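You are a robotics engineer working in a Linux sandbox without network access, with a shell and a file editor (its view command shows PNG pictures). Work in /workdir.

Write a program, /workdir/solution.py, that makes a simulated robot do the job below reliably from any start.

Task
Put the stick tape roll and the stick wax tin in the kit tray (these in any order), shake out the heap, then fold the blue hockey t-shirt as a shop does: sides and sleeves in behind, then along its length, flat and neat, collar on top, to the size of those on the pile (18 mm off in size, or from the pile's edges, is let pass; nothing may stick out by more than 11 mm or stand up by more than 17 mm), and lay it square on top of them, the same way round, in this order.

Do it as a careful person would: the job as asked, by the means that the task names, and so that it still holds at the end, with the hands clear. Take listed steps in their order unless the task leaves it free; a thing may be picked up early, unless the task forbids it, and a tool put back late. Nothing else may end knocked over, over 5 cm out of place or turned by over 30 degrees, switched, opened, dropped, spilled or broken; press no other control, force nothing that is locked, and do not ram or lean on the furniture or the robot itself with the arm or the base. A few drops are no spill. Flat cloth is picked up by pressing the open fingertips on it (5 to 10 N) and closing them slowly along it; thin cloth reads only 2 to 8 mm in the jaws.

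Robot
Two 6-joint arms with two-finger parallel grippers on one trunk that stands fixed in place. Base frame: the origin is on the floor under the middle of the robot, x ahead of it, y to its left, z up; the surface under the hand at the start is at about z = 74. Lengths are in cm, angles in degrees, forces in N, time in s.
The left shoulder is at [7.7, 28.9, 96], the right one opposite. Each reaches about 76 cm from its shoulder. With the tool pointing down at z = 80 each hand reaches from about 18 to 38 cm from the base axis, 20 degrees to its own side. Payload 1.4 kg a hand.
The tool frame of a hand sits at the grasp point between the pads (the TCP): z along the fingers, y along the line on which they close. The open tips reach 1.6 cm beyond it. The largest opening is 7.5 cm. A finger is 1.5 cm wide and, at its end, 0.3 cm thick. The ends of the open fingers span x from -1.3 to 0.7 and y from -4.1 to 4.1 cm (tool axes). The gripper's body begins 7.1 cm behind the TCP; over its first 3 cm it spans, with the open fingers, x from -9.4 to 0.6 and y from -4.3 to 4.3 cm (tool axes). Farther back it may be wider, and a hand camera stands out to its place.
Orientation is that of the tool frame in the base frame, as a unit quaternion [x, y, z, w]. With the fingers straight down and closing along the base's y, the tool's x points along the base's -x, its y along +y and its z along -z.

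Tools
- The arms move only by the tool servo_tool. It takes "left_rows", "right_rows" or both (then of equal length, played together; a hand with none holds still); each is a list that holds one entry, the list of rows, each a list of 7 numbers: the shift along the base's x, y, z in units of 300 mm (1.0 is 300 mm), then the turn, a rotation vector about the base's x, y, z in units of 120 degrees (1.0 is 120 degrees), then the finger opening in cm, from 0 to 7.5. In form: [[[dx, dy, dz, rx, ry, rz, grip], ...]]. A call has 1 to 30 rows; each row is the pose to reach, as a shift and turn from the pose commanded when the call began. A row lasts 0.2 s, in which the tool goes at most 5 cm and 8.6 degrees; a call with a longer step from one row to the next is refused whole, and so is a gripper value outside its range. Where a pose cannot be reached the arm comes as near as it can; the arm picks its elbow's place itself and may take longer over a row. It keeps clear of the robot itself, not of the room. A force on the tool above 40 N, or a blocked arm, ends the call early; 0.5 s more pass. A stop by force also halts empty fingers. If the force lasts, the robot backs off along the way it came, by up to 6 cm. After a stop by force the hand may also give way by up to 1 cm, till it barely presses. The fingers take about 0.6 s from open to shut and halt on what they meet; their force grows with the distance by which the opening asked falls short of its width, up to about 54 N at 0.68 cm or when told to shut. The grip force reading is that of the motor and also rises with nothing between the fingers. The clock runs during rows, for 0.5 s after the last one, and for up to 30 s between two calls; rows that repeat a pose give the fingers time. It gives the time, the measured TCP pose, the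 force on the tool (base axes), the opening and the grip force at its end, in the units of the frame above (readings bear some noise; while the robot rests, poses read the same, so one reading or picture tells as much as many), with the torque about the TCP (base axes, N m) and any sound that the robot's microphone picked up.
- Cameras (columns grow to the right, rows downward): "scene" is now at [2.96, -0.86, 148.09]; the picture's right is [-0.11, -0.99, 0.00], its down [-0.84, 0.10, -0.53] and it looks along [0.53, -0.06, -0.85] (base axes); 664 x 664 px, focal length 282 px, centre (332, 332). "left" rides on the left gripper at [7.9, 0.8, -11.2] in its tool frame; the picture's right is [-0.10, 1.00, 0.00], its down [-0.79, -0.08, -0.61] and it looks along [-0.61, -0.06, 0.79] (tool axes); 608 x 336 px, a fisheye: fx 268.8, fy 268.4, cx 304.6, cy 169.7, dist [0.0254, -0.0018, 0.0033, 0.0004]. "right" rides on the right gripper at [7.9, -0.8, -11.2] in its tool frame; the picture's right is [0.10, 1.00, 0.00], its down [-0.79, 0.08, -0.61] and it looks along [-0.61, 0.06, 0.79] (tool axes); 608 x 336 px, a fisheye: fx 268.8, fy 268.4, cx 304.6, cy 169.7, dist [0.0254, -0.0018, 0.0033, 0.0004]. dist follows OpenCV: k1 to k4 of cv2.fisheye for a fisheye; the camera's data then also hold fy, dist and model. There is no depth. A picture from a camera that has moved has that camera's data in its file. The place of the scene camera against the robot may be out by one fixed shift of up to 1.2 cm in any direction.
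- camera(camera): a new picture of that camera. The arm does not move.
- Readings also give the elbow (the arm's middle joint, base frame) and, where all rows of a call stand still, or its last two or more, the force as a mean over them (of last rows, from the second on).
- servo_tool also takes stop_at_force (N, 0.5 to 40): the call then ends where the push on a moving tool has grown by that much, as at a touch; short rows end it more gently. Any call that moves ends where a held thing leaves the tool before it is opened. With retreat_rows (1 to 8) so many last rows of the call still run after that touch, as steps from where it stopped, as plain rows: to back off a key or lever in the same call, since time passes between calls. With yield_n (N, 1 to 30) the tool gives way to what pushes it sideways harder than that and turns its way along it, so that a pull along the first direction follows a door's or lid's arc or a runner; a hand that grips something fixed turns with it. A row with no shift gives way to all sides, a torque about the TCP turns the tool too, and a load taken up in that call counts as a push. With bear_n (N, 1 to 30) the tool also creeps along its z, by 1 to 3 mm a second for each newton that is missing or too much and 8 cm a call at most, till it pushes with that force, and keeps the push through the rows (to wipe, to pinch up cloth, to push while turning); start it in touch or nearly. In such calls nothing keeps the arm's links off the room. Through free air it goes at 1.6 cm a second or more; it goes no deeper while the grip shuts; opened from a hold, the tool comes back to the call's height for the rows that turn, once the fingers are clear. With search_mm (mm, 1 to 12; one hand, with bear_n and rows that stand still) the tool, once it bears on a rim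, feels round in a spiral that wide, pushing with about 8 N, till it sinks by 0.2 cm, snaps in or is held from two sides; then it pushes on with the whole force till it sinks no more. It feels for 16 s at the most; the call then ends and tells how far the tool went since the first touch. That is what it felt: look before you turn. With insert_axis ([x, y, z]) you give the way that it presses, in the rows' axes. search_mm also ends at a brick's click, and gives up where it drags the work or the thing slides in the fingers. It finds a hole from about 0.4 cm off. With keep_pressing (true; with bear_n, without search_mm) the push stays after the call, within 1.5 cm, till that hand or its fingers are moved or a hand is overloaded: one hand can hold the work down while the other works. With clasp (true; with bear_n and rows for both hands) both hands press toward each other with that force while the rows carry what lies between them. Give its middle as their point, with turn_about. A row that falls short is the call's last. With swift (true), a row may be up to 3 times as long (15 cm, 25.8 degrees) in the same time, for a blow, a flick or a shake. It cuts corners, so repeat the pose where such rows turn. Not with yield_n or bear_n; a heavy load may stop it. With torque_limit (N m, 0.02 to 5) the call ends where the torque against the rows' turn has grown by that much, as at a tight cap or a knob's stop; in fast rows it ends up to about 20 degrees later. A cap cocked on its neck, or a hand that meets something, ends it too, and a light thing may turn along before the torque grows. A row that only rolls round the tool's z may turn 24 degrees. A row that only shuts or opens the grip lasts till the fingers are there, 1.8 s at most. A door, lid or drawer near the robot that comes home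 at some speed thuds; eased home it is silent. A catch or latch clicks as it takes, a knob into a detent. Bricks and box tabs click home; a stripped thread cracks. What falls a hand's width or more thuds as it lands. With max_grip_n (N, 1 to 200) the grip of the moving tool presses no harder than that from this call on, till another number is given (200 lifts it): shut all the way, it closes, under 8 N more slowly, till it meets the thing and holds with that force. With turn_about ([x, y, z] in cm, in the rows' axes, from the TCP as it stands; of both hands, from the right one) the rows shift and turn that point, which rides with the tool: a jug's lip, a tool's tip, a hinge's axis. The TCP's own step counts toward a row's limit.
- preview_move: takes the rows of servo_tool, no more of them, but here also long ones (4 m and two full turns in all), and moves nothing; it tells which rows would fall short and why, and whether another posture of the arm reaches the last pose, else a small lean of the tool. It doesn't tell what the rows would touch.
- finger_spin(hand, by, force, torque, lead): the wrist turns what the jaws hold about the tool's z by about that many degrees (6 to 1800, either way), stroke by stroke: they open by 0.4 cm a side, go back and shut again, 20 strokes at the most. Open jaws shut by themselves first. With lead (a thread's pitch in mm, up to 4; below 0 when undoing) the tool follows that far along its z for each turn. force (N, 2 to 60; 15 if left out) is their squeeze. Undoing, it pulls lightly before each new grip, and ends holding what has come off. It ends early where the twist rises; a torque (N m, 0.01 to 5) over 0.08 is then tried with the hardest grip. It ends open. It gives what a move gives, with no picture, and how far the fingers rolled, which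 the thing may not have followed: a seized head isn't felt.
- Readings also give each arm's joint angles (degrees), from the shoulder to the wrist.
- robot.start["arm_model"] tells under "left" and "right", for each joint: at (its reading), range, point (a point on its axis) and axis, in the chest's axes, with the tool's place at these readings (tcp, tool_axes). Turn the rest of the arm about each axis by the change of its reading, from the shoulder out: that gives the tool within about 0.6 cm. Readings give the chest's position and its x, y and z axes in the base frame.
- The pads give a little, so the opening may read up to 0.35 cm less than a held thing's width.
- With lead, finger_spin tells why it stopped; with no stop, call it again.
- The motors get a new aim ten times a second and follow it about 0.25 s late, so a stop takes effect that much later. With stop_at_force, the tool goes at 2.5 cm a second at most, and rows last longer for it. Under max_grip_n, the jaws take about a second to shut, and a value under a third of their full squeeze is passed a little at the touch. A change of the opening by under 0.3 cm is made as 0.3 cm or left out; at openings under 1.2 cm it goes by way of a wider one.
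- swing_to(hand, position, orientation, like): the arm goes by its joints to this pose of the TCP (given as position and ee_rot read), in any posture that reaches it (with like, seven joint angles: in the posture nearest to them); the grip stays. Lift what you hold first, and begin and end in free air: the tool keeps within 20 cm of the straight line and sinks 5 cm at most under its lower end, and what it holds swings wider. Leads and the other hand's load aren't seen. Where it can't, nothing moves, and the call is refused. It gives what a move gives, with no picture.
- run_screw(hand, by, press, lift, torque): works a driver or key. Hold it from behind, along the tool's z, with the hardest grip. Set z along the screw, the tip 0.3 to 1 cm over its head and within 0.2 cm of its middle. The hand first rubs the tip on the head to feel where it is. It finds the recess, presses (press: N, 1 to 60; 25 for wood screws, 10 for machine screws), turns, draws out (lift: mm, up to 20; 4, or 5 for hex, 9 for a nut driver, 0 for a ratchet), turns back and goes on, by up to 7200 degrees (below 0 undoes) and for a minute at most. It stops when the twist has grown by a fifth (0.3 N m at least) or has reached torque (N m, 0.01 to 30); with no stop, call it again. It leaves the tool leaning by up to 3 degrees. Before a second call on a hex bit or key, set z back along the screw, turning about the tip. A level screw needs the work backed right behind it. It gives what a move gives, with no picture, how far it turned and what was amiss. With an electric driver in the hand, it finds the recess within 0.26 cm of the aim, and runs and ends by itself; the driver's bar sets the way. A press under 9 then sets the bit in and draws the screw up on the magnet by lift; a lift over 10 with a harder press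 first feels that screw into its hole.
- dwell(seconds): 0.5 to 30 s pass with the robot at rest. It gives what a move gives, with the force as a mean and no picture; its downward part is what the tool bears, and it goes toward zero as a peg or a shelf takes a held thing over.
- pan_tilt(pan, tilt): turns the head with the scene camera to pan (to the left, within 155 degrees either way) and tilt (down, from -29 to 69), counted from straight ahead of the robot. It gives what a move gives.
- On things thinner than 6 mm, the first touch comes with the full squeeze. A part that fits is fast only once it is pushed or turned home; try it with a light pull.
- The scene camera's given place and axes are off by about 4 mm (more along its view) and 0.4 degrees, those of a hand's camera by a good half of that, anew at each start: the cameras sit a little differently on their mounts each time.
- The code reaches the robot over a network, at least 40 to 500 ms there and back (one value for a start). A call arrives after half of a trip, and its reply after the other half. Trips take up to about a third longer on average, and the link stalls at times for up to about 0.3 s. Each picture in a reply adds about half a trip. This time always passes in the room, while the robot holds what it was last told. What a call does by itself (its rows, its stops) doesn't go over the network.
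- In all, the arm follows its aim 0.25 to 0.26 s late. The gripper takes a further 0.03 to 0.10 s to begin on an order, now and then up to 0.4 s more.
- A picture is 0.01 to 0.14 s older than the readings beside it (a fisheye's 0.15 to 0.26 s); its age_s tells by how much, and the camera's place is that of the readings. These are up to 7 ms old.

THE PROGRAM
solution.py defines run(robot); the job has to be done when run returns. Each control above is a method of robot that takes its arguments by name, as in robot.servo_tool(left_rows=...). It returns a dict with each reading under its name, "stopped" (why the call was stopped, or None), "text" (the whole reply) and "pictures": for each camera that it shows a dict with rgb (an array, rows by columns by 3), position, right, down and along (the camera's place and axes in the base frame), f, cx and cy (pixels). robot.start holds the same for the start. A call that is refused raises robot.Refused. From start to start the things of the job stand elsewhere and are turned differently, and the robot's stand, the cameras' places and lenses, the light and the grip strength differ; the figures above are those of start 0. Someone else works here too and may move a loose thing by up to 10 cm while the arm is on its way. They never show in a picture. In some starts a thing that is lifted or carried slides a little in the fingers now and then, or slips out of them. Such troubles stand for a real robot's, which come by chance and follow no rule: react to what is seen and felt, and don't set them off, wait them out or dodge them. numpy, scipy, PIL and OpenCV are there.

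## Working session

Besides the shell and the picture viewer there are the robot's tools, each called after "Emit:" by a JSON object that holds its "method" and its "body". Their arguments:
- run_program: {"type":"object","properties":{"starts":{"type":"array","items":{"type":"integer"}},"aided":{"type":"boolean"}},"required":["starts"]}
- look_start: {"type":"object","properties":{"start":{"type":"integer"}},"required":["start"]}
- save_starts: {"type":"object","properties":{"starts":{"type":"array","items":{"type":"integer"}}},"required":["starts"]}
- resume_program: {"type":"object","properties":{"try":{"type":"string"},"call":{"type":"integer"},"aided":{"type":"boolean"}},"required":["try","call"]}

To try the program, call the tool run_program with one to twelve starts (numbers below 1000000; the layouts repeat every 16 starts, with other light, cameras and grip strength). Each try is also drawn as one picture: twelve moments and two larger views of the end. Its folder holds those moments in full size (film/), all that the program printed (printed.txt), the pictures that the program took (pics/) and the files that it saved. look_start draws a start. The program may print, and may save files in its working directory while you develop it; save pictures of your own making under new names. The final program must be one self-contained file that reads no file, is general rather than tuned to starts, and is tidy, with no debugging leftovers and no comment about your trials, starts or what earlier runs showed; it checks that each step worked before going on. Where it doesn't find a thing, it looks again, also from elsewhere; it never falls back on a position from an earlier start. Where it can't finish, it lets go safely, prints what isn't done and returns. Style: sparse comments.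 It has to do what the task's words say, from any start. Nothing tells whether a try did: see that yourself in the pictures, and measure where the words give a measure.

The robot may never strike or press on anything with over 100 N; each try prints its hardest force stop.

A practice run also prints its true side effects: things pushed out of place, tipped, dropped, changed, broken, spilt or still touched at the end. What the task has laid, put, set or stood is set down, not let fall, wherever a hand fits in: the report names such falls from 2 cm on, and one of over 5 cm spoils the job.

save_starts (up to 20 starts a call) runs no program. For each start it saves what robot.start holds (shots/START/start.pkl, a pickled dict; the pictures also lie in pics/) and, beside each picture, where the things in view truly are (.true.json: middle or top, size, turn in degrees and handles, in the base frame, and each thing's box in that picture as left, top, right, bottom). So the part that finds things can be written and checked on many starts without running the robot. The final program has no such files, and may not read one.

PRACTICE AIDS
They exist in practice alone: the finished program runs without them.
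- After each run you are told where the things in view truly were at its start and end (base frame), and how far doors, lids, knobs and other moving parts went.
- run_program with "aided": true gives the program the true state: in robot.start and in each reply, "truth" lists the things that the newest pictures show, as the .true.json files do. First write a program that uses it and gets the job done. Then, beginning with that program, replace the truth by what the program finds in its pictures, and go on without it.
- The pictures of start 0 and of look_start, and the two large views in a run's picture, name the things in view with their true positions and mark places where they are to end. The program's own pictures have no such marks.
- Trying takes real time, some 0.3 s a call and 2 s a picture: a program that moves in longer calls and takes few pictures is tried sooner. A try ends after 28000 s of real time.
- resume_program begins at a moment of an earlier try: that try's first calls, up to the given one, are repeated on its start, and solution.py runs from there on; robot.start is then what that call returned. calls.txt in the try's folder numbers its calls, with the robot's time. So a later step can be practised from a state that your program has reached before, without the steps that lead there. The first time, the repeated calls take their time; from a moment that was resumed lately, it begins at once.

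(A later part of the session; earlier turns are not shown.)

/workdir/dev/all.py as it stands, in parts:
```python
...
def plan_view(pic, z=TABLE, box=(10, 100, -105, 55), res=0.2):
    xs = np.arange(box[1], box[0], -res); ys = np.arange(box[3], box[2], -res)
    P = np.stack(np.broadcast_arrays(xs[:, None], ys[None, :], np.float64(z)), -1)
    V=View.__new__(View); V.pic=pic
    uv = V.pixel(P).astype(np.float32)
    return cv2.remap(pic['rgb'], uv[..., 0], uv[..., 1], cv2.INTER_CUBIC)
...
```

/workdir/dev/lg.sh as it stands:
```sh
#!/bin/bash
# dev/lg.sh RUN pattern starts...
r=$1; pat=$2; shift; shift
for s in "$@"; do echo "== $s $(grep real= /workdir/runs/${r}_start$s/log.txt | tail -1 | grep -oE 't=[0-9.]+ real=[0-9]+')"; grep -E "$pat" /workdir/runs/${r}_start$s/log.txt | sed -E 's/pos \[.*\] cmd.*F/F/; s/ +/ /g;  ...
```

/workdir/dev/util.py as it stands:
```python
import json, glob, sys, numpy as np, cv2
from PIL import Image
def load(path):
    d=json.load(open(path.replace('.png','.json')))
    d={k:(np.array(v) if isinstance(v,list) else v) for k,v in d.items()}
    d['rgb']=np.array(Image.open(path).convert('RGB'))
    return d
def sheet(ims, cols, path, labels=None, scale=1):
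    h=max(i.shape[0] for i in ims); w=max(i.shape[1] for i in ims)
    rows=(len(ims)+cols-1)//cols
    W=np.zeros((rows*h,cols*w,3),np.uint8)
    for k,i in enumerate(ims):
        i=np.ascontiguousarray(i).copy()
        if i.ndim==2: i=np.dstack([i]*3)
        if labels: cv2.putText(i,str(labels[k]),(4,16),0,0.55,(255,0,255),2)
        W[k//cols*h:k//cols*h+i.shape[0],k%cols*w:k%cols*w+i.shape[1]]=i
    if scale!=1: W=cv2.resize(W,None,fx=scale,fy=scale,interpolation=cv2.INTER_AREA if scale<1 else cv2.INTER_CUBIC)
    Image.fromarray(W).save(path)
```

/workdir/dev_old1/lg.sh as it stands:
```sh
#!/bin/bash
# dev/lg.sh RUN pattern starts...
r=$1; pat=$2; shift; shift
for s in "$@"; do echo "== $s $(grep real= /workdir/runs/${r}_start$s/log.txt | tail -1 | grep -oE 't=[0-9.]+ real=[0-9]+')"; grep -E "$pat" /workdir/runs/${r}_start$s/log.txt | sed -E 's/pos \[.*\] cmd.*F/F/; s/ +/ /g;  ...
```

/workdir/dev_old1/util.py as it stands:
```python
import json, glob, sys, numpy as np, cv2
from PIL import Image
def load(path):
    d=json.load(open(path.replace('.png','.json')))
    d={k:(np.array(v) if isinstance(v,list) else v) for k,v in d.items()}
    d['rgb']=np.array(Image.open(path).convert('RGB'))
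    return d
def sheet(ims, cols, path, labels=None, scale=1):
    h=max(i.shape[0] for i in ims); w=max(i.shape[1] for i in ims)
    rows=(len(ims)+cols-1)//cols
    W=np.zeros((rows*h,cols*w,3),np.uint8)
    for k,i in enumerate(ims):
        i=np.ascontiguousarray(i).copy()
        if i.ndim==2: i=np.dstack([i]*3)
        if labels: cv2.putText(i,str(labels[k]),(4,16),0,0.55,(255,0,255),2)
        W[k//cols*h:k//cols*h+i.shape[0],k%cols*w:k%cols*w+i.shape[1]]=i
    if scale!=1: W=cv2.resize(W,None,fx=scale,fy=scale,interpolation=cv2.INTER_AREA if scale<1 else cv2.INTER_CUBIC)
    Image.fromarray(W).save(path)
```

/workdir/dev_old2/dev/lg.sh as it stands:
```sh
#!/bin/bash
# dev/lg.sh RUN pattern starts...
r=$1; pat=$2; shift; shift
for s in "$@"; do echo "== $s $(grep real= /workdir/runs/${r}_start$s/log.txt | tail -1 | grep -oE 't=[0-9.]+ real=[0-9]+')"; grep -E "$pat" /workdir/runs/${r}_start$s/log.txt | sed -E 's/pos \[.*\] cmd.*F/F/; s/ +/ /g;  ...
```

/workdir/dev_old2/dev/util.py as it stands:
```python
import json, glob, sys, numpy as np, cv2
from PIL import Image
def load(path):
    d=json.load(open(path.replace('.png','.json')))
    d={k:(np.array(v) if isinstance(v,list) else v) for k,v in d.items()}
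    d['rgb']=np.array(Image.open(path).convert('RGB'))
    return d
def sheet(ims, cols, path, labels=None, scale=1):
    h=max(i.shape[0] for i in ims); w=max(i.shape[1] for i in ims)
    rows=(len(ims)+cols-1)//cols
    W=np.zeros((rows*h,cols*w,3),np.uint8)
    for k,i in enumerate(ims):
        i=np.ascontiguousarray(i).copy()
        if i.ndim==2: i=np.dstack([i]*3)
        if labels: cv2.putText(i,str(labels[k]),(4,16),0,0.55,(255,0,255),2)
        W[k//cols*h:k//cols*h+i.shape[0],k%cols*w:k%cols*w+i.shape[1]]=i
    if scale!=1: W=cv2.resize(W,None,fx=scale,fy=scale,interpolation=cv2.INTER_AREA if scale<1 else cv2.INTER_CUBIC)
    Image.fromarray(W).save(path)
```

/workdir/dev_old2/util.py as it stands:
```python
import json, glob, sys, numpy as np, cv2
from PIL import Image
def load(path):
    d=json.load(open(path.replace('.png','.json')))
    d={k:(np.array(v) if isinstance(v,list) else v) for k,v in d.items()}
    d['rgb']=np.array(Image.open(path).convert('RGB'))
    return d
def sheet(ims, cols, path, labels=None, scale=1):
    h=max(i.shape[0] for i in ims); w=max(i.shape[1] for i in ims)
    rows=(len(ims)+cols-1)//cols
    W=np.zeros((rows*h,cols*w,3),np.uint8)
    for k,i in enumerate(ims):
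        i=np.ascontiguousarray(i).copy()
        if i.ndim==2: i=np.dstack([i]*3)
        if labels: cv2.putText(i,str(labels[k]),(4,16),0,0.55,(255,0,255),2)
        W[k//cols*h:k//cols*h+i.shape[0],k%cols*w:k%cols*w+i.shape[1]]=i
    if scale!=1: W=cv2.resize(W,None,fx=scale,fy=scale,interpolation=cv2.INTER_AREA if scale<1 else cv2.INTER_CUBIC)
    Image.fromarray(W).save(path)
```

View /workdir/v/a.png

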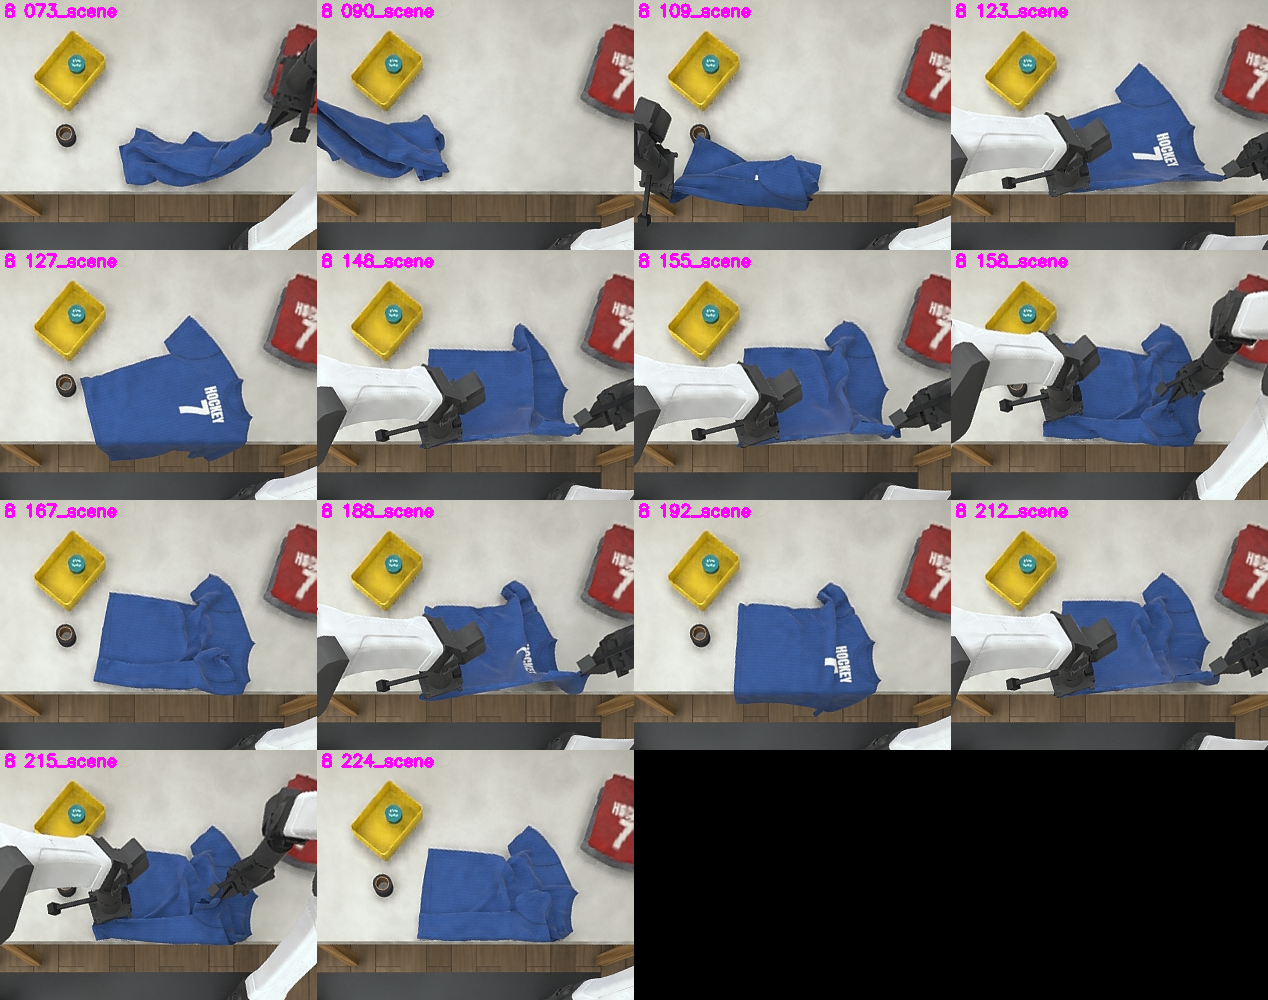

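```bash
cd /workdir; W=170 dev/lg.sh 021 '!|Error|TROUBLE|MISS|closed|room|place|FIT|flap|first|OBLONG|\[\[|\]\]|pull|HEM|sights|PACKET|TOW|TRIM|END|MARK|back|DONE|File|PTS' 2 3 | sed 's/np.float64//g' | cut -c1-150
```

```text
== 2 t=410.4 real=3961
 PTS look t=56 hR(22.8,-36.6,74.2) hL(22.8,-0.1,74.2) sL(61.4,9.1,74.3) sR(61.5,-45.7,74.3) nk(71.2,-18.3,74.2) top 74.7
FIT 0 [ 22.6 -17.7] 0.0 0.23
MARK fold_first_side 52
room [ 0. -3.] 2.88 1.2
place [25.2 -2.5] 0.0 5.87 (14, (4.1))
closed t=71.5 real=186 left tip [25. -3.3 74.6] cmd [25. -3.3 74.5] F [1.1, 0.5, 9.0] w 0.2 gf 8.9 
 ! stopped in row 1 (left hand): the held thing left the tool; the commanded pose is now the measured one []
TROUBLE an arm did not get there
 PTS look t=79 hR(21.9,-35.9,74.2) hL(21.9,0.4,74.5) sL(60.3,9.9,74.2) sR(60.6,-44.9,74.2) nk(70.1,-17.4,74.2) top 74.8
OBLONG [ 21.6 -17.1] 0.7 47.42 print 0.88 
 [[-17.7 -17.7 -17.8 -17.6 -17.7 -22.2 -24.8 -27.1 -19.9]
 [ 17.8 17.8 17.7 17.9 17.6 21.8 24.7 27.2 20.1]] [[35.5 35.5 35.5 35.5 35.3 44. 49.5 54.3 40. ]]
FIT 1 [ 21.6 -16.6] -0.25 0.23 [17.50, 24.25]
FIT -1 [ 21.6 -17.6] 1.25 0.23 [17.40, 24.25]
FIT 0 [ 21.5 -17.1] 0.5 0.26
MARK fold_first_side 62
room [ 0. -2.] 3.09 0.8
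place [25.2 -2.5] 0.0 5.96 (14, (4.1))
closed t=93.7 real=363 left tip [23.7 -2.8 74.5] cmd [23.8 -2.7 74.5] F [0.0, 1.2, 7.4] w 0.4 gf 8.4 
closed t=109.2 real=779 right tip [54. 8.8 75.1] cmd [53.9 8.8 75.1] F [-4.9, -3.2, 7.8] w 0.4 gf 5.7 
 PTS drawn t=112 hR(22.2,-20.5,74.2) hL(27.7,13.2,75.3) sL(62.4,19.6,82.0) sR(59.9,-32.2,74.2) nk(70.4,-5.0,74.2) top 84.2
 PTS held t=114 hR(22.6,-19.7,74.2) hL(28.6,4.5,75.7) sL(65.3,-0.8,76.2) sR(60.4,-31.2,74.2) nk(70.7,-4.0,74.2) top 79.2
 flap left held 2.05 15.52 flap 5.2 wide 0.12 hem 4.55
 flap right held 33.82 21.93 flap 8.95 wide 1.68 hem 4.55
 flap left held 2.05 15.52 flap 5.2 wide 0.12 hem 4.3
 flap right held 33.82 21.93 flap 11.25 wide -0.62 hem 4.3
 PTS look t=123 hR(21.4,-21.4,74.2) hL(24.8,4.2,76.2) sL(58.3,-8.2,75.2) sR(60.1,-30.8,74.2) nk(69.7,-3.3,74.2) top 76.4
OBLONG [21.2 -5.2] -6.19 47.08 print 0.25 
 [[-14.8 -14.1 -13.9 -13.4 -12.9 -12.4 -17.7 -20. -16.8]
 [ 12.8 13.6 14.3 14.8 15.3 15.8 16. 16.7 17. ]] [[27.7 27.7 28.2 28.2 28.2 28.2 33.7 36.7 33.7]]
FIT 1 [21.3 -2.3] -0.75 0.22 [9.60, 10.40]
MARK fold_second_side 86
 first [ 9.3 9.5 9.7 9.7 10. 10. 10.1 10.2 10.3 10.2 10.3 10.3 10.4 10.6 10.3 10.2] {'left': (9.49), 'right': (9.79)}
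MISS0 t=140.4 real=1374 left tip [ 27. -23. 75.7] cmd [ 26.9 -23. 75.7] F [-1.5, 4.4, 8.5] w 0.0 gf 41.3 
MISS5 t=148.8 real=1539 left tip [ 26.9 -21.7 75.7] cmd [ 26.8 -21.7 75.7] F [-1.2, -1.0, 9.3] w 0.0 gf 30.7 
MISS-5 t=156.6 real=1644 left tip [ 27.7 -21.2 75.6] cmd [ 27.7 -21.2 75.6] F [2.0, -1.3, 9.5] w 0.0 gf 32.7 
closed t=168.7 real=1820 left tip [ 28.9 -21.6 75.6] cmd [ 28.8 -21.6 75.6] F [-1.7, 3.3, 11.7] w 0.3 gf 53.1 
closed t=180.4 real=2005 right tip [ 54.5 -27.3 74.1] cmd [ 54.4 -27.3 74.1] F [-3.5, -0.1, 8.3] w 0.28 gf 53.2 
 PTS held t=185 hR(33.5,-15.6,74.2) hL(23.2,-0.1,76.2) sL(56.6,-8.8,75.5) sR(61.2,-4.8,76.9) nk(67.8,-4.9,74.2) top 77.5
 flap left held 8.12 14.4 flap 3.9 wide -0.5 hem None
 flap right held 33.82 21.93 flap 10.7 wide -0.07 hem None
 flap left held 8.12 14.4 flap 4.2 wide -0.8 hem None
 flap right held 33.82 21.93 flap 10.7 wide -0.07 hem None
 PTS look t=194 hR(33.5,-16.1,74.2) hL(23.3,-0.1,76.2) sL(56.7,-9.2,75.3) sR(60.3,-0.3,76.7) nk(67.9,-4.9,74.2) top 77.8
OBLONG [21.3 -4.5] 1.22 45.85 print 0.12 
 [[ -9.8 -10.7 -6.5 -7.1 -8.2 -9.5 -9.9 -10.5 -10.8]
 [ 7.9 8.4 9. 9.4 9.6 9.7 9.6 9.8 9.7]] [[17.8 19. 15.5 16.5 17.8 19.2 19.5 20.3 20.5]]
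FIT 1 [19.6 2.3] 9.5 1.89 [0.10, -2.19]
FIT -1 [ 20.1 -12.6] -3.75 2.03 [1.40, -0.79]
FIT 0 [ 21.7 -10.8] 15.5 7.60
MARK shake_out 127
 PTS sides t=194 hR(33.5,-16.1,74.2) hL(23.3,-0.1,76.2) sL(56.7,-9.2,75.3) sR(60.3,-0.3,76.7) nk(67.9,-4.9,74.2) top 77.8
closed t=206.4 real=2269 right tip [22.9 1.4 74.5] cmd [23. 1.4 74.5] F [0.3, 0.0, 7.5] w 0.47 gf 53.8 
 PTS streak t=219 hR(30.4,-26.0,74.2) hL(34.9,-46.1,90.6) sL(40.4,-22.6,74.1) sR(36.3,-15.5,74.1) nk(40.2,-14.3,74.8) top 91.1
closed t=230.5 real=2557 left tip [ 37.5 -10.5 75.1] cmd [ 37.5 -10.5 75.1] F [-2.3, 1.9, 5.8] w 0.38 gf 35.9 
 PTS streak t=245 hR(31.7,1.7,74.2) hL(45.0,-7.2,74.8) sL(32.7,9.0,74.2) sR(31.8,22.7,83.8) nk(32.8,25.9,91.6) top 98.8
closed t=256.2 real=2814 right tip [44.9 -3.6 74.4] cmd [44.9 -3.6 74.4] F [1.0, 1.6, 10.2] w 0.23 gf 52.9 
 ! stopped in row 10 (left hand): the force on the tool changed by as much as was asked; the commanded pose now lies on the row's line, as far along a
 PTS taut t=269 hR(47.9,-15.5,95.0) hL(48.3,-36.9,116.4) sL(53.1,-12.9,97.3) sR(48.6,4.7,107.6) nk(49.4,10.3,113.0) top 121.0
 PTS sides t=279 hR(42.8,-8.0,74.2) hL(24.4,-24.9,74.7) sL(44.3,-1.3,74.4) sR(29.8,15.4,74.1) nk(27.1,21.4,74.8) top 80.1
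 PTS look t=284 hR(42.8,-8.0,74.2) hL(24.4,-24.9,74.7) sL(44.3,-1.3,74.4) sR(29.8,15.4,74.1) nk(27.1,21.1,74.5) top 79.7
FIT 0 [-8.1 1.2] -0.5 5.22
MARK shake_out 168
 PTS sides t=284 hR(42.8,-8.0,74.2) hL(24.4,-24.9,74.7) sL(44.3,-1.3,74.4) sR(29.8,15.4,74.1) nk(27.1,21.1,74.5) top 79.7
closed t=296.5 real=3076 left tip [ 24.7 -25.4 76.1] cmd [ 24.6 -25.3 76. ] F [-0.3, 1.2, 8.4] w 0.23 gf 51.6 
 PTS streak t=307 hR(46.3,12.9,78.2) hL(36.5,29.8,95.1) sL(38.4,7.5,74.1) sR(38.2,-14.6,76.5) nk(38.3,-7.5,75.1) top 99.2
closed t=315.9 real=3202 right tip [ 38.7 -12.6 74.2] cmd [ 38.7 -12.5 74.2] F [-0.7, -2.0, 5.6] w 0.3 gf 52.9 
 ! stopped in row 14 (right hand): the force on the tool passed its limit at 40 N (the readings are from after the stop); the commanded pose is now th
TROUBLE the move with the cloth was cut short
 PTS look t=339 hR(42.0,12.5,78.0) hL(36.9,35.7,74.2) sL(34.7,10.3,74.1) sR(38.5,-14.0,75.3) nk(38.7,-3.8,74.8) top 80.5
FIT 0 [39.2 32.3] -125.75 7.05
MARK shake_out 194
 PTS sides t=339 hR(42.0,12.5,78.0) hL(36.9,35.7,74.2) sL(34.7,10.3,74.1) sR(38.5,-14.0,75.3) nk(38.7,-3.8,74.8) top 80.5
closed t=349.4 real=3470 right tip [ 38.5 -11.4 74.1] cmd [ 38.6 -11.5 74.1] F [-2.7, 0.0, 5.8] w 0.35 gf 53.4 
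 PTS streak t=362 hR(35.5,-12.1,76.8) hL(40.5,5.3,74.2) sL(40.9,-5.8,75.0) sR(37.3,-39.2,96.9) nk(40.7,-23.8,76.7) top 98.1
closed t=376.9 real=3642 left tip [40.8 1.6 74.6] cmd [40.8 1.6 74.6] F [-2.1, 1.6, 4.1] w 0.23 gf 48.0 
 PTS taut t=390 hR(53.2,-4.9,104.0) hL(49.2,14.9,114.7) sL(48.6,2.5,90.3) sR(51.7,-40.9,119.0) nk(49.5,-25.0,95.2) top 120.6
 PTS sides t=400 hR(39.2,1.2,76.0) hL(25.5,19.8,76.4) sL(51.0,5.4,74.2) sR(20.8,-27.6,75.7) nk(41.0,-19.9,74.7) top 80.1
closed t=410.4 real=3961 right tip [51.4 7. 75.1] cmd [51.3 7. 75.1] F [-0.4, 0.5, 9.8] w 0.2 gf 52.2 
place [36. 0.] -90.0 36.55
 PTS taut t=421 hR(43.9,-9.0,98.7) hL(44.7,-5.2,123.0) sL(44.8,-42.6,130.4) sR(43.7,-29.5,79.7) nk(43.7,-44.7,103.8) top 131.0
 PTS laid t=427 hR(41.3,-4.2,74.5) hL(26.5,-5.5,86.8) sL(25.6,-41.9,96.1) sR(60.0,-34.1,74.2) nk(34.3,-46.8,75.4) top 97.7
 PTS look t=435 hR(41.3,-4.2,74.5) hL(26.3,-5.6,77.1) sL(26.1,-42.3,75.1) sR(59.9,-34.1,74.2) nk(34.1,-46.8,74.4) top 78.3
FIT 0 [32.9 -2.2] -80.0 4.26
MARK shake_out 237
DONE False
== 3 t=351.1 real=3606
 PTS look t=51 hR(28.0,-40.1,74.2) hL(28.7,-3.6,74.3) sL(67.5,4.9,74.3) sR(66.5,-50.0,74.3) nk(76.7,-22.7,74.2) top 74.7
FIT 0 [ 28.5 -22.7] -1.25 0.20
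MARK fold_first_side 47
room [-2.1 -6. ] 12.05 2.53
closed t=58.4 real=104 right tip [ 48. -39.1 74.2] cmd [ 48. -39.1 74.2] F [0.6, 0.5, 8.9] w 0.21 gf 57.1 
 PTS look t=64 hR(26.2,-45.3,74.2) hL(29.2,-8.9,74.2) sL(66.4,-2.3,74.2) sR(63.7,-55.1,74.2) nk(73.3,-28.7,74.2) top 76.3
OBLONG [ 27.7 -28.6] -1.64 44.52 print 2.69 
 [[-17.5 -17.6 -17.7 -17.6 -17.5 -22.1 -24.5 -25.9 -18.5]
 [ 18.5 18.4 18. 17.7 17.5 17.2 23.5 26.4 21.5]] [[36. 36. 35.8 35.3 35. 39.3 48. 52.3 40. ]]
FIT 1 [ 25.6 -28. ] -2.25 0.71 [18.10, 23.35]
FIT -1 [ 26.7 -28.5] -3.0 0.67 [17.60, 22.75]
FIT 0 [ 26.4 -28. ] -3.0 0.69
MARK fold_first_side 56
room [0. 0.] 0.0 0.0
place [27.8 -3.2] -8.0 16.59 (18, (7.49))
closed t=73.2 real=200 left tip [ 28.6 -11.6 74.5] cmd [ 28.6 -11.5 74.5] F [1.2, -2.0, 8.7] w 0.13 gf 57.2 
closed t=83.8 real=393 right tip [61.9 -5.8 74.3] cmd [61.8 -5.8 74.3] F [-5.8, -2.2, 8.1] w 0.21 gf 57.0 
 ! stopped in row 9 (left hand): the held thing left the tool; the commanded pose is now the measured one []
TROUBLE the move with the cloth was cut short
 PTS look t=95 hR(26.2,-33.1,74.2) hL(30.8,2.0,75.0) sL(62.6,6.8,74.1) sR(63.3,-44.8,74.2) nk(74.0,-17.7,74.2) top 76.9
OBLONG [ 28.4 -15.9] -5.65 45.0 print 2.44 
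 [[-17.9 -18. -18.1 -17.6 -17.7 -21.3 -23.9 -26.2 -19.7]
 [ 17.8 17.7 17.8 17.6 17.5 22.7 25.9 24.3 19.2]] [[35.7 35.7 35.9 35.2 35.2 44. 49.8 50.5 38.9]]
FIT 1 [ 26.5 -15.9] -4.75 0.66 [17.90, 23.45]
FIT -1 [ 26.2 -16.1] -6.0 0.94 [17.70, 22.85]
FIT 0 [ 26.3 -16.3] -4.25 0.76
MARK shake_out 73
 PTS sides t=95 hR(26.2,-33.1,74.2) hL(30.8,2.0,75.0) sL(62.6,6.8,74.1) sR(63.3,-44.8,74.2) nk(74.0,-17.7,74.2) top 76.9
closed t=108.3 real=754 left tip [ 28.8 -32.3 75.1] cmd [ 28.7 -32.3 75. ] F [-1.9, 5.1, 6.0] w 0.13 gf 57.0 
closed t=117.4 real=983 right tip [ 62.3 -43.5 74.2] cmd [ 62.3 -43.5 74.2] F [-4.9, 1.6, 7.4] w 0.21 gf 50.6 
place [36. 1.2] -90.0 2.06
 PTS taut t=127 hR(42.3,1.4,120.8) hL(33.5,-1.5,94.8) sL(47.1,-26.2,81.8) sR(44.2,-39.3,131.3) nk(43.2,-34.5,104.5) top 131.9
 PTS laid t=131 hR(22.7,0.4,84.7) hL(35.4,-0.8,74.2) sL(61.2,-29.4,74.6) sR(24.8,-39.2,94.9) nk(34.7,-39.9,74.2) top 97.6
 PTS taut t=140 hR(41.7,1.4,121.2) hL(34.1,-1.7,94.2) sL(44.7,-27.6,81.6) sR(44.2,-39.3,131.1) nk(43.8,-34.1,104.6) top 131.9
 PTS laid t=144 hR(22.7,-0.2,84.7) hL(38.1,-0.3,74.2) sL(61.1,-31.1,74.5) sR(25.0,-39.3,95.2) nk(34.2,-40.7,74.2) top 97.8
 PTS look t=152 hR(22.0,-0.3,71.2) hL(38.1,-0.2,74.2) sL(61.0,-31.1,74.6) sR(21.6,-29.6,59.4) nk(34.2,-40.9,74.2) top 77.1
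FIT 0 [32. 2.5] -79.5 3.81
MARK shake_out 103
 PTS sides t=152 hR(22.0,-0.3,71.2) hL(38.1,-0.2,74.2) sL(61.0,-31.1,74.6) sR(21.6,-29.6,59.4) nk(34.2,-40.9,74.2) top 77.1
closed t=162.1 real=1771 left tip [37.3 1.2 74.4] cmd [37.2 1.2 74.4] F [-0.2, 0.0, 6.7] w 0.25 gf 57.0 
MISS0 t=171.6 real=1959 right tip [ 59.9 -29.8 74.2] cmd [ 59.9 -29.9 74.2] F [-5.4, -0.8, 7.8] w 0.0 gf 43.3 
MISS5 t=184.3 real=2166 right tip [ 58.4 -30.3 74.1] cmd [ 58.4 -30.3 74.1] F [-3.2, 0.4, 7.1] w 0.0 gf 44.1 
closed t=197.6 real=2415 right tip [ 57.3 -29.2 74.2] cmd [ 57.2 -29.2 74.2] F [-0.1, 0.0, 9.3] w 0.46 gf 8.9 
place [36. 1.2] -90.0 2.06
 PTS taut t=207 hR(43.6,-3.7,100.3) hL(44.8,-1.3,119.6) sL(47.0,-37.6,133.4) sR(39.8,-25.0,86.2) nk(43.3,-40.8,109.2) top 133.7
 PTS laid t=211 hR(38.8,-5.8,74.2) hL(26.6,-4.0,80.2) sL(28.7,-37.9,95.0) sR(55.7,-27.2,74.4) nk(31.6,-41.7,76.0) top 98.1
 PTS taut t=220 hR(45.0,-2.9,99.6) hL(44.1,-1.4,119.0) sL(47.1,-38.3,132.7) sR(42.2,-26.0,85.8) nk(43.9,-41.1,109.4) top 133.7
 PTS laid t=224 hR(42.2,-2.1,74.2) hL(27.7,-5.6,77.9) sL(28.5,-38.3,94.5) sR(55.8,-27.4,74.5) nk(31.4,-41.6,75.7) top 98.0
 PTS look t=232 hR(42.3,-2.1,74.2) hL(27.1,-4.7,74.8) sL(19.6,-34.3,56.7) sR(55.6,-27.4,74.5) nk(31.0,-41.8,74.2) top 78.1
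FIT 0 [ 18. -43.2] 51.75 4.44
MARK shake_out 146
 PTS sides t=232 hR(42.3,-2.1,74.2) hL(27.1,-4.7,74.8) sL(19.6,-34.3,56.7) sR(55.6,-27.4,74.5) nk(31.0,-41.8,74.2) top 78.1
closed t=248.2 real=2809 right tip [30.7 -0.8 74.2] cmd [30.7 -0.8 74.2] F [-0.1, -0.2, 7.6] w 0.36 gf 6.6 
 PTS streak t=260 hR(36.9,-37.7,78.3) hL(32.1,-28.0,74.2) sL(37.2,4.0,76.4) sR(39.4,-6.8,78.5) nk(34.0,-1.0,74.9) top 90.5
closed t=269.3 real=2983 left tip [34. 1.8 74.7] cmd [34. 1.8 74.7] F [-1.9, 2.3, 7.2] w 0.46 gf 58.1 
 PTS streak t=285 hR(37.3,-6.2,74.5) hL(29.2,10.5,74.7) sL(34.6,30.4,95.9) sR(38.9,14.5,74.1) nk(36.8,26.0,90.6) top 100.0
closed t=294.5 real=3194 right tip [36. -3.8 74.2] cmd [36. -3.9 74.2] F [-1.9, -1.4, 8.4] w 0.21 gf 32.1 
 ! stopped in row 10 (right hand): the force on the tool changed by as much as was asked; the commanded pose now lies on the row's line, as far along 
 PTS taut t=305 hR(49.1,-37.5,116.4) hL(47.0,-12.8,101.7) sL(49.3,14.7,118.1) sR(53.6,-17.5,100.8) nk(51.6,7.1,115.2) top 123.8
 PTS sides t=315 hR(23.0,-31.1,74.2) hL(37.3,-8.5,74.2) sL(24.1,18.7,77.8) sR(44.4,-12.2,74.4) nk(31.4,13.1,75.0) top 81.1
 PTS look t=320 hR(23.0,-31.1,74.2) hL(37.3,-8.5,74.2) sL(24.6,20.6,75.8) sR(44.4,-12.2,74.4) nk(31.5,13.2,74.2) top 79.4
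FIT 0 [-6.6 -7.2] 4.0 5.32
MARK shake_out 187
 PTS sides t=320 hR(23.0,-31.1,74.2) hL(37.3,-8.5,74.2) sL(24.6,20.6,75.8) sR(44.4,-12.2,74.4) nk(31.5,13.2,74.2) top 79.4
closed t=332.7 real=3480 left tip [ 25.7 -31.7 75.1] cmd [ 25.7 -31.6 75. ] F [-1.7, 4.8, 5.3] w 0.34 gf 57.0 
 PTS streak t=342 hR(36.8,28.0,94.8) hL(40.9,14.8,75.1) sL(32.3,-4.8,74.1) sR(37.9,14.5,74.5) nk(37.0,-0.3,74.2) top 99.9
closed t=351.1 real=3606 right tip [31.5 -3.6 74.6] cmd [31.4 -3.6 74.6] F [-1.5, -1.4, 7.9] w 0.32 gf 56.6 
 ! stopped in row 9 (right hand): the force on the tool changed by as much as was asked; the commanded pose now lies on the row's line, as far along a
 PTS taut t=362 hR(52.4,12.0,120.4) hL(52.9,-12.5,109.0) sL(49.8,-34.5,104.2) sR(51.7,-9.8,101.8) nk(50.6,-31.5,113.7) top 121.9
 PTS sides t=371 hR(26.3,15.6,75.9) hL(34.9,-7.0,75.1) sL(29.2,-30.2,75.1) sR(40.8,-3.4,74.6) nk(24.6,-25.2,75.9) top 80.9
DONE False
```

```bash
cd /workdir; cat dev/fin.py; W=170 dev/lg.sh 021 '!|Error|TROUBLE|MISS|closed|room|place|FIT|flap|first|OBLONG|\[\[|\]\]|pull|HEM|sights|PACKET|TOW|TRIM|END|MARK|back|DONE|File|PTS' 12 | sed 's/np.float64//g' | cut -c1-150; W=170 dev/lg.sh 021 '!|Error|TROUBLE|MISS|closed|room|place|FIT|flap|first|MARK|PTS' 4 | head -24 | sed 's/np.float64//g' | cut -c1-150;  FLOW=1 SKIP=0 ONLY=scene PICK="range(-15,0)" RES=0.3 BOX="(12,82,-80,25)" python3 dev/show.py 5 runs/021_start12 runs/021_start4
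```

```text
"""python3 dev/fin.py run_dirs... : last scene pictures round the pile, raw zoom and plan"""
import sys
exec(open('/workdir/dev/all.py').read())
ims=[];labs=[]
for d in sys.argv[1:]:
    fs=sorted(glob.glob(d+'/pics/*scene.png')); i=int(d.split('start')[-1].split('_')[0].strip('/'))
    P=find_pile(View(parked(i),arms=PARK))
    for f in [fs[k] for k in eval(os.environ.get('PICK','[-5,-4,-2,-1]'))]:
        p=load(f); V=View.__new__(View); V.pic=p
        a,b=np.meshgrid(np.arange(19,-19,-0.125),np.arange(19,-19,-0.125),indexing='ij')
        uv=V.pixel(P(a,b,float(os.environ.get('H',5.3)))).astype(np.float32)
        im=cv2.remap(p['rgb'],uv[...,0],uv[...,1],cv2.INTER_CUBIC)
        cv2.rectangle(im,(int(152-10.2*8),int(152-11.7*8)),(int(152+10.2*8),int(152+11.7*8)),(0,255,0),1)
        ims.append(im); labs.append(d.split('/')[-1][:3]+' '+str(i)+' '+f.split('/')[-1][:3])
sheet(ims,int(os.environ.get('COLS',4)),'/workdir/v/a.png',labs)
== 12 t=248.0 real=2679
 PTS look t=60 hR(25.5,-34.7,74.2) hL(27.0,1.7,74.3) sL(66.0,9.3,74.3) sR(63.8,-45.5,74.3) nk(74.6,-18.5,74.2) top 74.7
FIT 0 [ 25.8 -16.6] -2.0 0.20
MARK fold_first_side 52
room [-2.2 -5.9] 37.61 2.53
closed t=74.0 real=233 right tip [ 44.8 -33.9 74.1] cmd [ 44.8 -33.9 74.1] F [-3.0, 0.2, 6.3] w 0.46 gf 6.0 
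 PTS look t=80 hR(24.0,-40.8,74.2) hL(26.7,-4.5,74.2) sL(64.0,2.4,74.2) sR(62.8,-48.6,74.1) nk(72.4,-25.4,74.2) top 76.5
OBLONG [ 25.5 -24.1] 2.41 45.81 print 1.44 
 [[-16.9 -17.3 -17.7 -17.7 -17.3 -22.5 -24.9 -23.8 -15. ]
 [ 18.9 18.2 17.8 17.4 16.9 16.3 22.6 24.7 20.3]] [[35.8 35.5 35.5 35. 34.3 38.8 47.5 48.5 35.3]]
FIT 1 [ 23.8 -22.7] -0.25 0.60 [17.90, 22.65]
FIT -1 [ 24.1 -23.3] -2.25 0.45 [17.40, 21.75]
FIT 0 [ 24. -22.7] -2.0 0.66
MARK fold_first_side 61
room [0. 0.] 0.15 0.15
place [27. -5.] -3.0 23.11 (18, (5.66))
closed t=94.7 real=506 left tip [27. -7.9 74.7] cmd [27. -7.9 74.7] F [0.1, -0.6, 8.1] w 0.27 gf 8.7 
closed t=106.2 real=800 right tip [59.3 0.5 75.1] cmd [59.3 0.5 75.1] F [-5.1, -3.2, 8.5] w 0.27 gf 51.8 
 PTS drawn t=109 hR(23.3,-23.5,75.1) hL(30.9,10.0,76.1) sL(66.1,14.1,83.1) sR(60.5,-37.5,74.2) nk(72.4,-10.9,74.2) top 84.1
 PTS held t=111 hR(23.4,-23.4,75.1) hL(30.9,-0.3,76.9) sL(67.0,-6.3,78.1) sR(60.6,-37.2,74.2) nk(72.4,-10.6,74.2) top 79.2
 flap left held 2.05 15.52 flap 5.0 wide 0.32 hem 4.75
 flap right held 33.82 21.93 flap 9.15 wide 1.48 hem 4.75
 flap left held 2.05 15.52 flap 4.9 wide 0.42 hem 2.3
 flap right held 33.82 21.93 flap 11.3 wide -0.67 hem 2.3
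 PTS look t=121 hR(23.2,-23.9,74.5) hL(28.7,-1.6,75.8) sL(63.1,-11.6,75.4) sR(60.6,-37.2,74.2) nk(72.4,-10.8,74.2) top 76.9
OBLONG [25.7 -8.9] -10.83 45.25 print 0.81 
 [[-14.8 -14.7 -14.4 -13.8 -13.5 -13.2 -19. -21.2 -17.4]
 [ 13.5 14.3 14.6 15.5 16. 15.6 16.9 17.7 18.3]] [[28.3 29. 29.1 29.3 29.5 28.8 35.8 38.8 35.6]]
FIT 1 [24.6 -5.9] -6.5 0.32 [10.30, 12.15]
MARK fold_second_side 85
 first [ 9.8 10.1 10.3 10.6 10.7 11. 11.4 11.5 11.6 11. 11.5 12. 12.4 12.5 12.8 8.2] {'left': (8.79), 'right': (8.1)}
closed t=132.9 real=1271 left tip [ 27.4 -25.6 75.3] cmd [ 27.4 -25.6 75.3] F [-2.1, 5.7, 7.5] w 0.15 gf 51.9 
closed t=148.7 real=1602 right tip [ 55.4 -33. 74.2] cmd [ 55.4 -33. 74.2] F [-0.8, 0.0, 6.7] w 0.46 gf 6.4 
 PTS held t=152 hR(29.7,-13.2,77.8) hL(27.5,-2.5,75.8) sL(62.4,-11.0,75.2) sR(63.1,-9.9,77.1) nk(71.8,-11.3,74.2) top 77.8
 flap left held 5.68 16.15 flap 6.0 wide -0.15 hem 5.9
 flap right held 33.82 21.93 flap 10.8 wide 1.53 hem 5.9
 flap left held 5.68 16.15 flap 6.65 wide -0.8 hem 5.45
 flap right held 33.82 21.93 flap 10.8 wide 1.53 hem 5.45
 PTS look t=162 hR(29.0,-11.6,76.8) hL(29.9,-3.0,75.8) sL(65.7,-3.7,75.0) sR(66.4,-2.7,77.0) nk(75.0,-2.5,74.2) top 77.4
OBLONG [27.3 -7.4] 8.6 47.26 print 0.19 
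 [[-10. -9.8 -9.6 -9.5 -9.3 -9.2 -9.4 -9.9 -10.3]
 [ 9.7 9.8 9.4 9.8 9.6 9.3 9. 9.9 10.2]] [[19.7 19.6 19. 19.4 18.9 18.5 18.4 19.8 20.6]]
MARK fold_strip 108
pull 14 turn 0 31.95 (0, (0.0))
 PTS look t=176 hR(20.4,-12.3,65.8) hL(19.8,-5.1,66.4) sL(51.3,-6.6,75.1) sR(52.0,-5.3,77.0) nk(60.8,-4.8,74.2) top 77.4
OBLONG [26.2 -7.6] 7.41 33.79 print 0.0 
 [[-10.2 -10.1 -10.1 -10. -9.7 -9.9 -10.1 -10. -10.4]
 [ 9.8 10.1 10.1 10.2 10.3 10.3 10.2 10. 9.8]] [[20. 20.2 20.2 20.2 20. 20.2 20.3 20. 20.2]]
MARK fold_strip 115
pull 0 turn 0 20.65 (14, (0.42))
closed t=192.1 real=2110 left tip [58. 3.1 74.6] cmd [58. 3.1 74.6] F [-0.8, -0.2, 8.6] w 0.23 gf 18.8 
closed t=201.0 real=2222 right tip [ 60.2 -11.1 74.9] cmd [ 60.2 -11.1 74.9] F [1.2, 0.6, 9.7] w 0.27 gf 51.9 
 PTS ahead t=203 hR(26.6,-11.2,75.7) hL(27.1,-4.8,76.2) sL(63.8,-5.0,76.6) sR(63.7,-3.9,78.6) nk(71.8,-2.5,78.2) top 82.0
HEM draw 14 [25.5 -8. ] 7.41 span 7.91 372.31
HEM [29.4 -8.8] 10.74
 sights left 9.75 2.5 [9.7 7.6]
 sights right 9.4 1.4 [ 9.3 -8.4]
 sights left 5.05 2.3 [4.9 8. ]
 sights right 5.35 2.3 [ 5. -7.8]
 PTS down t=211 hR(26.8,-11.3,75.7) hL(27.3,-4.8,76.2) sL(34.3,-9.2,74.8) sR(40.3,-9.0,74.7) nk(34.0,-8.3,78.2) top 80.4
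 PTS look t=218 hR(26.8,-11.3,75.6) hL(27.1,-5.0,75.5) sL(34.3,-9.2,75.0) sR(40.3,-9.0,74.7) nk(25.7,-9.8,75.2) top 77.7
OBLONG [48.3 -4.9] 190.48 23.84 print 64.69 
 [[-10.5 -10.5 -10.9 -11. -11.1 -11.2 -11.3 -11. -9.4]
 [ 10.8 10.7 10.8 10.8 10.9 11. 11. 10.7 10.2]] [[21.3 21.2 21.7 21.8 22. 22.2 22.4 21.6 19.7]]
MARK stack 139
 PTS packet t=220 hR(26.8,-11.3,75.6) hL(27.1,-5.0,75.5) sL(34.3,-9.2,75.0) sR(40.3,-9.0,74.7) nk(25.7,-9.8,75.2) top 77.7
PACKET [48.3 -5. ] 189.98 [23.8 21.6] print 63.5 pile [ 47.3 -62.3] 22.75 
 [[-10.5 -10.6 -10.9 -11. -11. -11.2 -11.3 -10.9 -9.5]
 [ 11. 10.6 10.7 10.8 10.9 11. 10.9 10.7 10.3]]
back 0 [88, 118, 137, 159, 125, 152, 204, 289, 389, 485]
closed t=234.8 real=2508 right tip [46.1 6.1 75.3] cmd [46. 6.1 75.3] F [-4.5, -3.5, 6.3] w 0.23 gf 51.8 
 PTS tow t=240 hR(56.9,-16.6,75.2) hL(62.4,-20.8,75.4) sL(55.0,-24.4,75.0) sR(51.8,-29.3,74.6) nk(59.1,-17.3,75.2) top 80.1
TOW 32 guess [19.3 25.1] 43.99 seen [20.9 28.8] 45.24 cover 0.89
 PTS tow t=243 hR(66.1,-40.6,75.2) hL(67.6,-47.6,75.4) sL(59.7,-46.1,74.8) sR(54.6,-47.4,75.7) nk(67.2,-43.0,75.1) top 82.8
TOW 15 guess [12.5 9.6] 15.12 seen [16.2 8.5] 10.12 cover 0.61
 PTS tow t=245 hR(63.2,-53.2,75.4) hL(62.4,-59.1,76.4) sL(55.4,-55.0,79.4) sR(50.4,-53.6,78.9) nk(61.8,-55.9,74.9) top 82.5
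TOW 7 guess [6.1 3.8] -10.9 seen [7.1 2.2] -15.27 cover 0.74
 PTS tow t=248 hR(58.2,-55.5,79.2) hL(57.8,-61.6,79.7) sL(49.5,-59.3,79.4) sR(44.4,-58.7,78.9) nk(57.4,-58.4,78.9) top 81.7
TOW 0 guess [ 0.5 -0.7] -3.5 seen [0.3 1.5] -6.75 cover 0.89
TRIM [ 1.7 -1.1] seen [0.6 1.2] -4.38 cover 0.89
TRIM [ 1.1 -0.6] seen [0.6 0.7] 0.12 cover 0.9
 PTS end t=256 hR(57.8,-55.1,79.3) hL(58.2,-61.1,79.7) sL(49.7,-60.0,79.4) sR(44.5,-60.1,78.9) nk(57.4,-58.0,78.9) top 81.7
END [0.2 0.8] 1.37 0.9
DONE True
== 4 t=270.1 real=2738
 PTS look t=67 hR(25.7,-36.9,74.2) hL(26.7,-0.4,74.3) sL(65.6,7.8,74.3) sR(64.1,-47.1,74.3) nk(74.6,-19.9,74.2) top 74.7
FIT 0 [ 25.8 -17. ] -2.0 0.28
MARK fold_first_side 52
room [-2.2 -5.9] 16.14 2.53
closed t=77.7 real=145 right tip [ 45.1 -36.2 74.1] cmd [ 45.1 -36.2 74.1] F [0.5, -0.3, 6.7] w 0.22 gf 52.9 
 PTS look t=84 hR(24.2,-43.0,74.2) hL(25.7,-6.5,74.2) sL(63.1,1.5,74.2) sR(61.8,-52.2,74.1) nk(72.2,-26.1,74.2) top 75.6
FIT 1 [ 23.1 -22.8] -1.5 0.50 [17.40, 23.50]
FIT -1 [ 23.7 -23.9] -1.0 0.53 [17.10, 22.80]
FIT 0 [ 23.3 -23. ] -1.75 0.59
MARK fold_first_side 61
room [0. 0.] 0.0 0.0
place [25.5 -2.5] -1.0 6.82 (14, (4.25))
closed t=95.3 real=254 left tip [26.1 -8.6 74.2] cmd [26.1 -8.5 74.1] F [-0.5, 2.2, 7.4] w 0.2 gf 53.4 
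closed t=112.1 real=642 right tip [58.2 -1. 74.7] cmd [58.2 -1. 74.7] F [-2.7, -0.5, 8.8] w 0.22 gf 9.1 
 PTS drawn t=116 hR(23.4,-22.2,74.2) hL(28.2,11.3,77.9) sL(59.1,14.6,80.1) sR(60.6,-34.6,74.2) nk(71.1,-7.5,74.2) top 84.2
 PTS held t=118 hR(23.4,-22.2,74.2) hL(28.4,1.3,76.5) sL(60.2,-0.4,78.1) sR(60.6,-34.6,74.2) nk(71.2,-7.5,74.2) top 79.4
 flap left held 2.05 15.52 flap 5.4 wide -0.08 hem 2.9
 flap right held 33.82 21.93 flap 10.05 wide 0.58 hem 2.9
 flap left held 2.05 15.52 flap 5.2 wide 0.12 hem 2.3
 flap right held 33.82 21.93 flap 10.5 wide 0.13 hem 2.3
 PTS look t=129 hR(23.4,-22.2,74.2) hL(27.3,0.8,75.5) sL(59.0,-2.1,76.4) sR(60.6,-34.6,74.2) nk(71.2,-7.5,74.2) top 78.7
FIT 1 [24. -2.2] -6.0 0.65 [10.80, 13.10]
MARK fold_second_side 85
```

View /workdir/v/a.png

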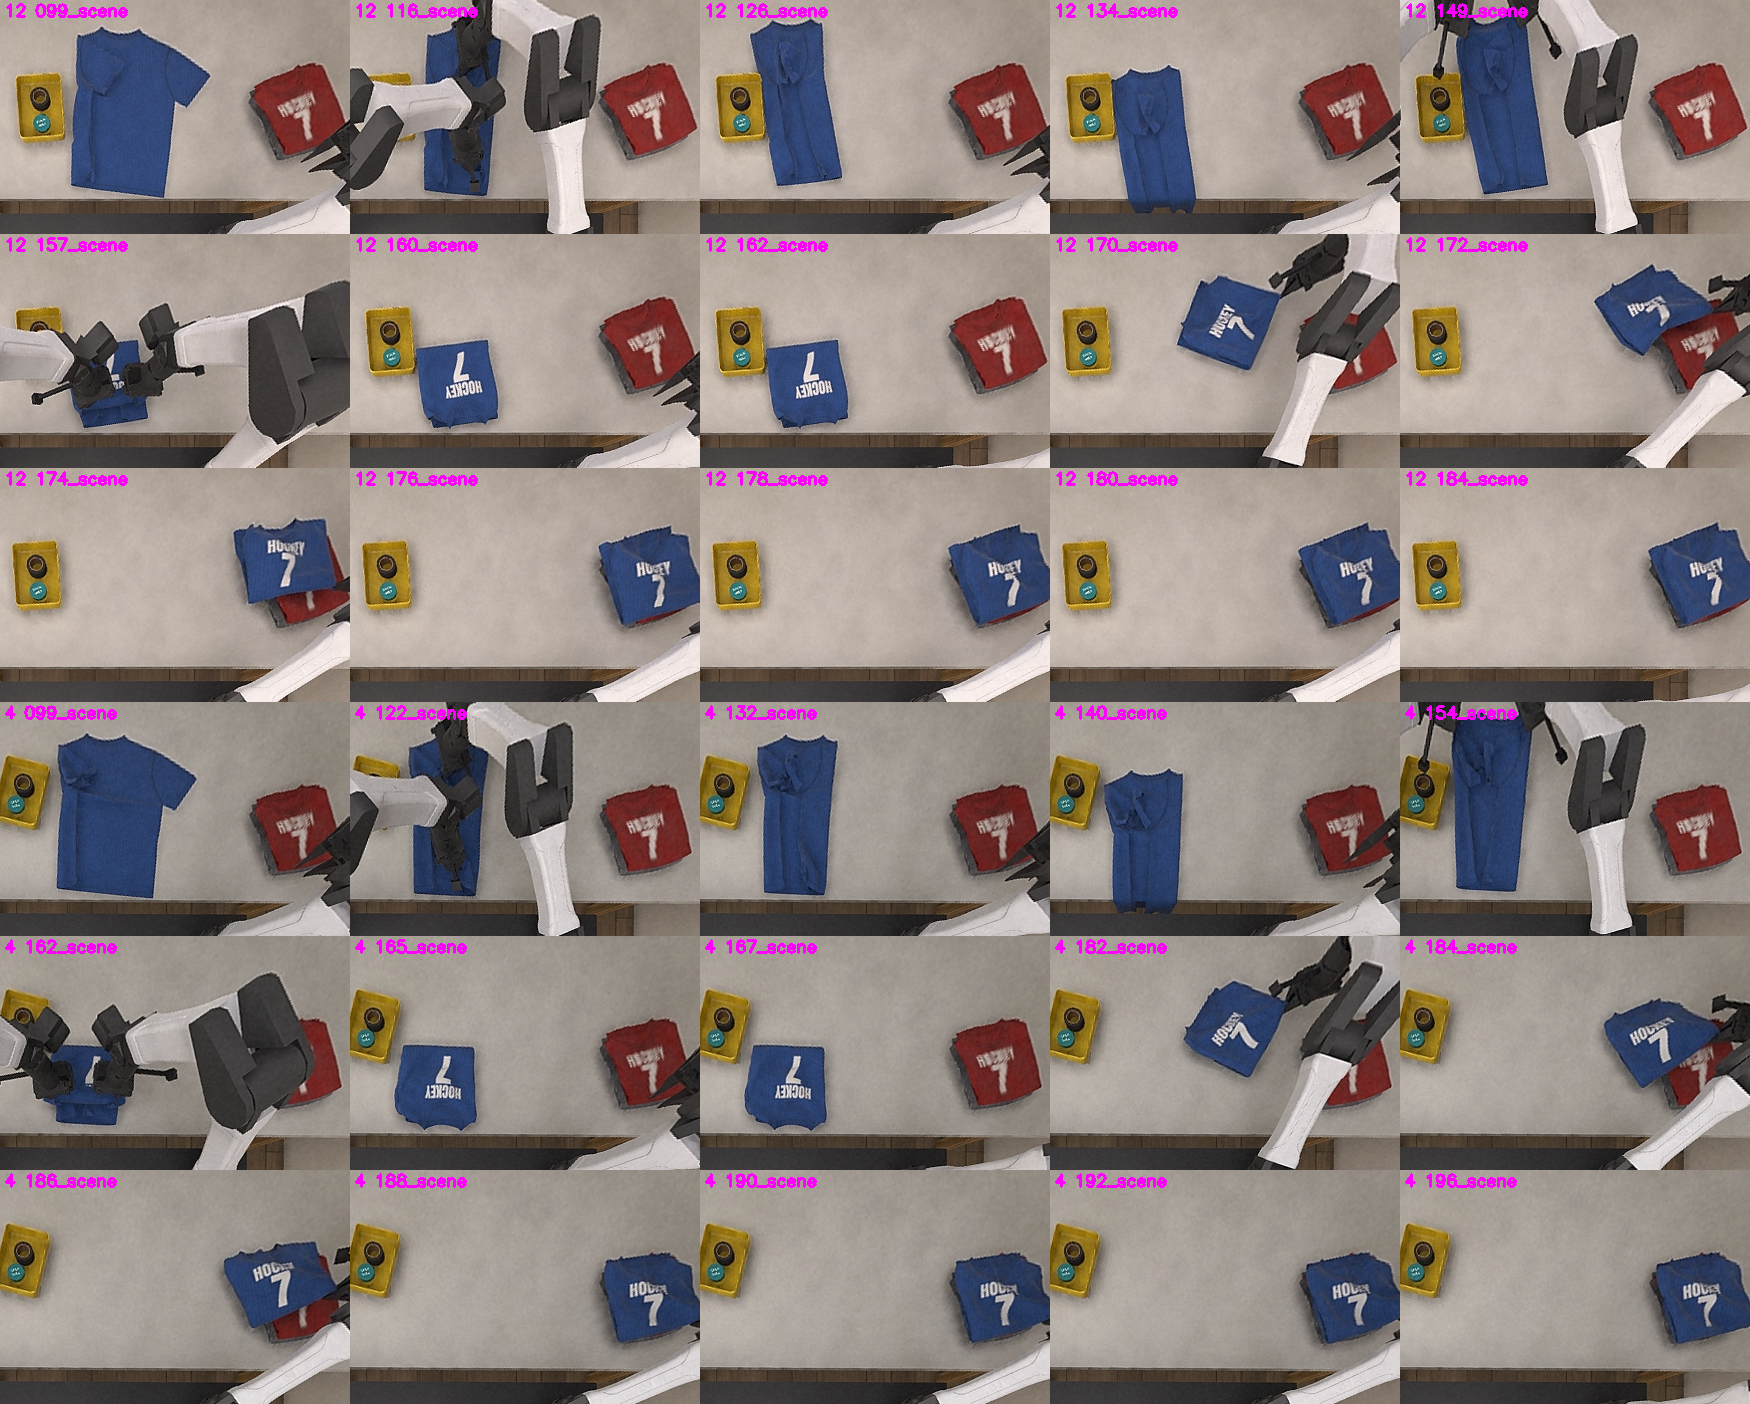

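```bash
cd /workdir; PICK="[-5,-4,-2,-1]" COLS=4 python3 dev/fin.py runs/021_start12 runs/021_start4; ls runs/021_start12/pics | tail -8; ls runs/021_start4/pics | tail -8; python3 - <<'E'
import sys; sys.path.insert(0,'/workdir/dev')
from util import *
fs=sorted(glob.glob('/workdir/runs/021_start12/pics/*right.png'))[-2:]+sorted(glob.glob('/workdir/runs/021_start4/pics/*right.png'))[-2:]
sheet([load(f)['rgb'] for f in fs],2,'/workdir/v/b.png',[f[-28:] for f in fs],scale=1.3)
E
```

```text
180_scene.json
180_scene.png
181_right.json
181_right.png
184_scene.json
184_scene.png
186_right.json
186_right.png
192_scene.json
192_scene.png
193_right.json
193_right.png
196_scene.json
196_scene.png
198_right.json
198_right.png
```

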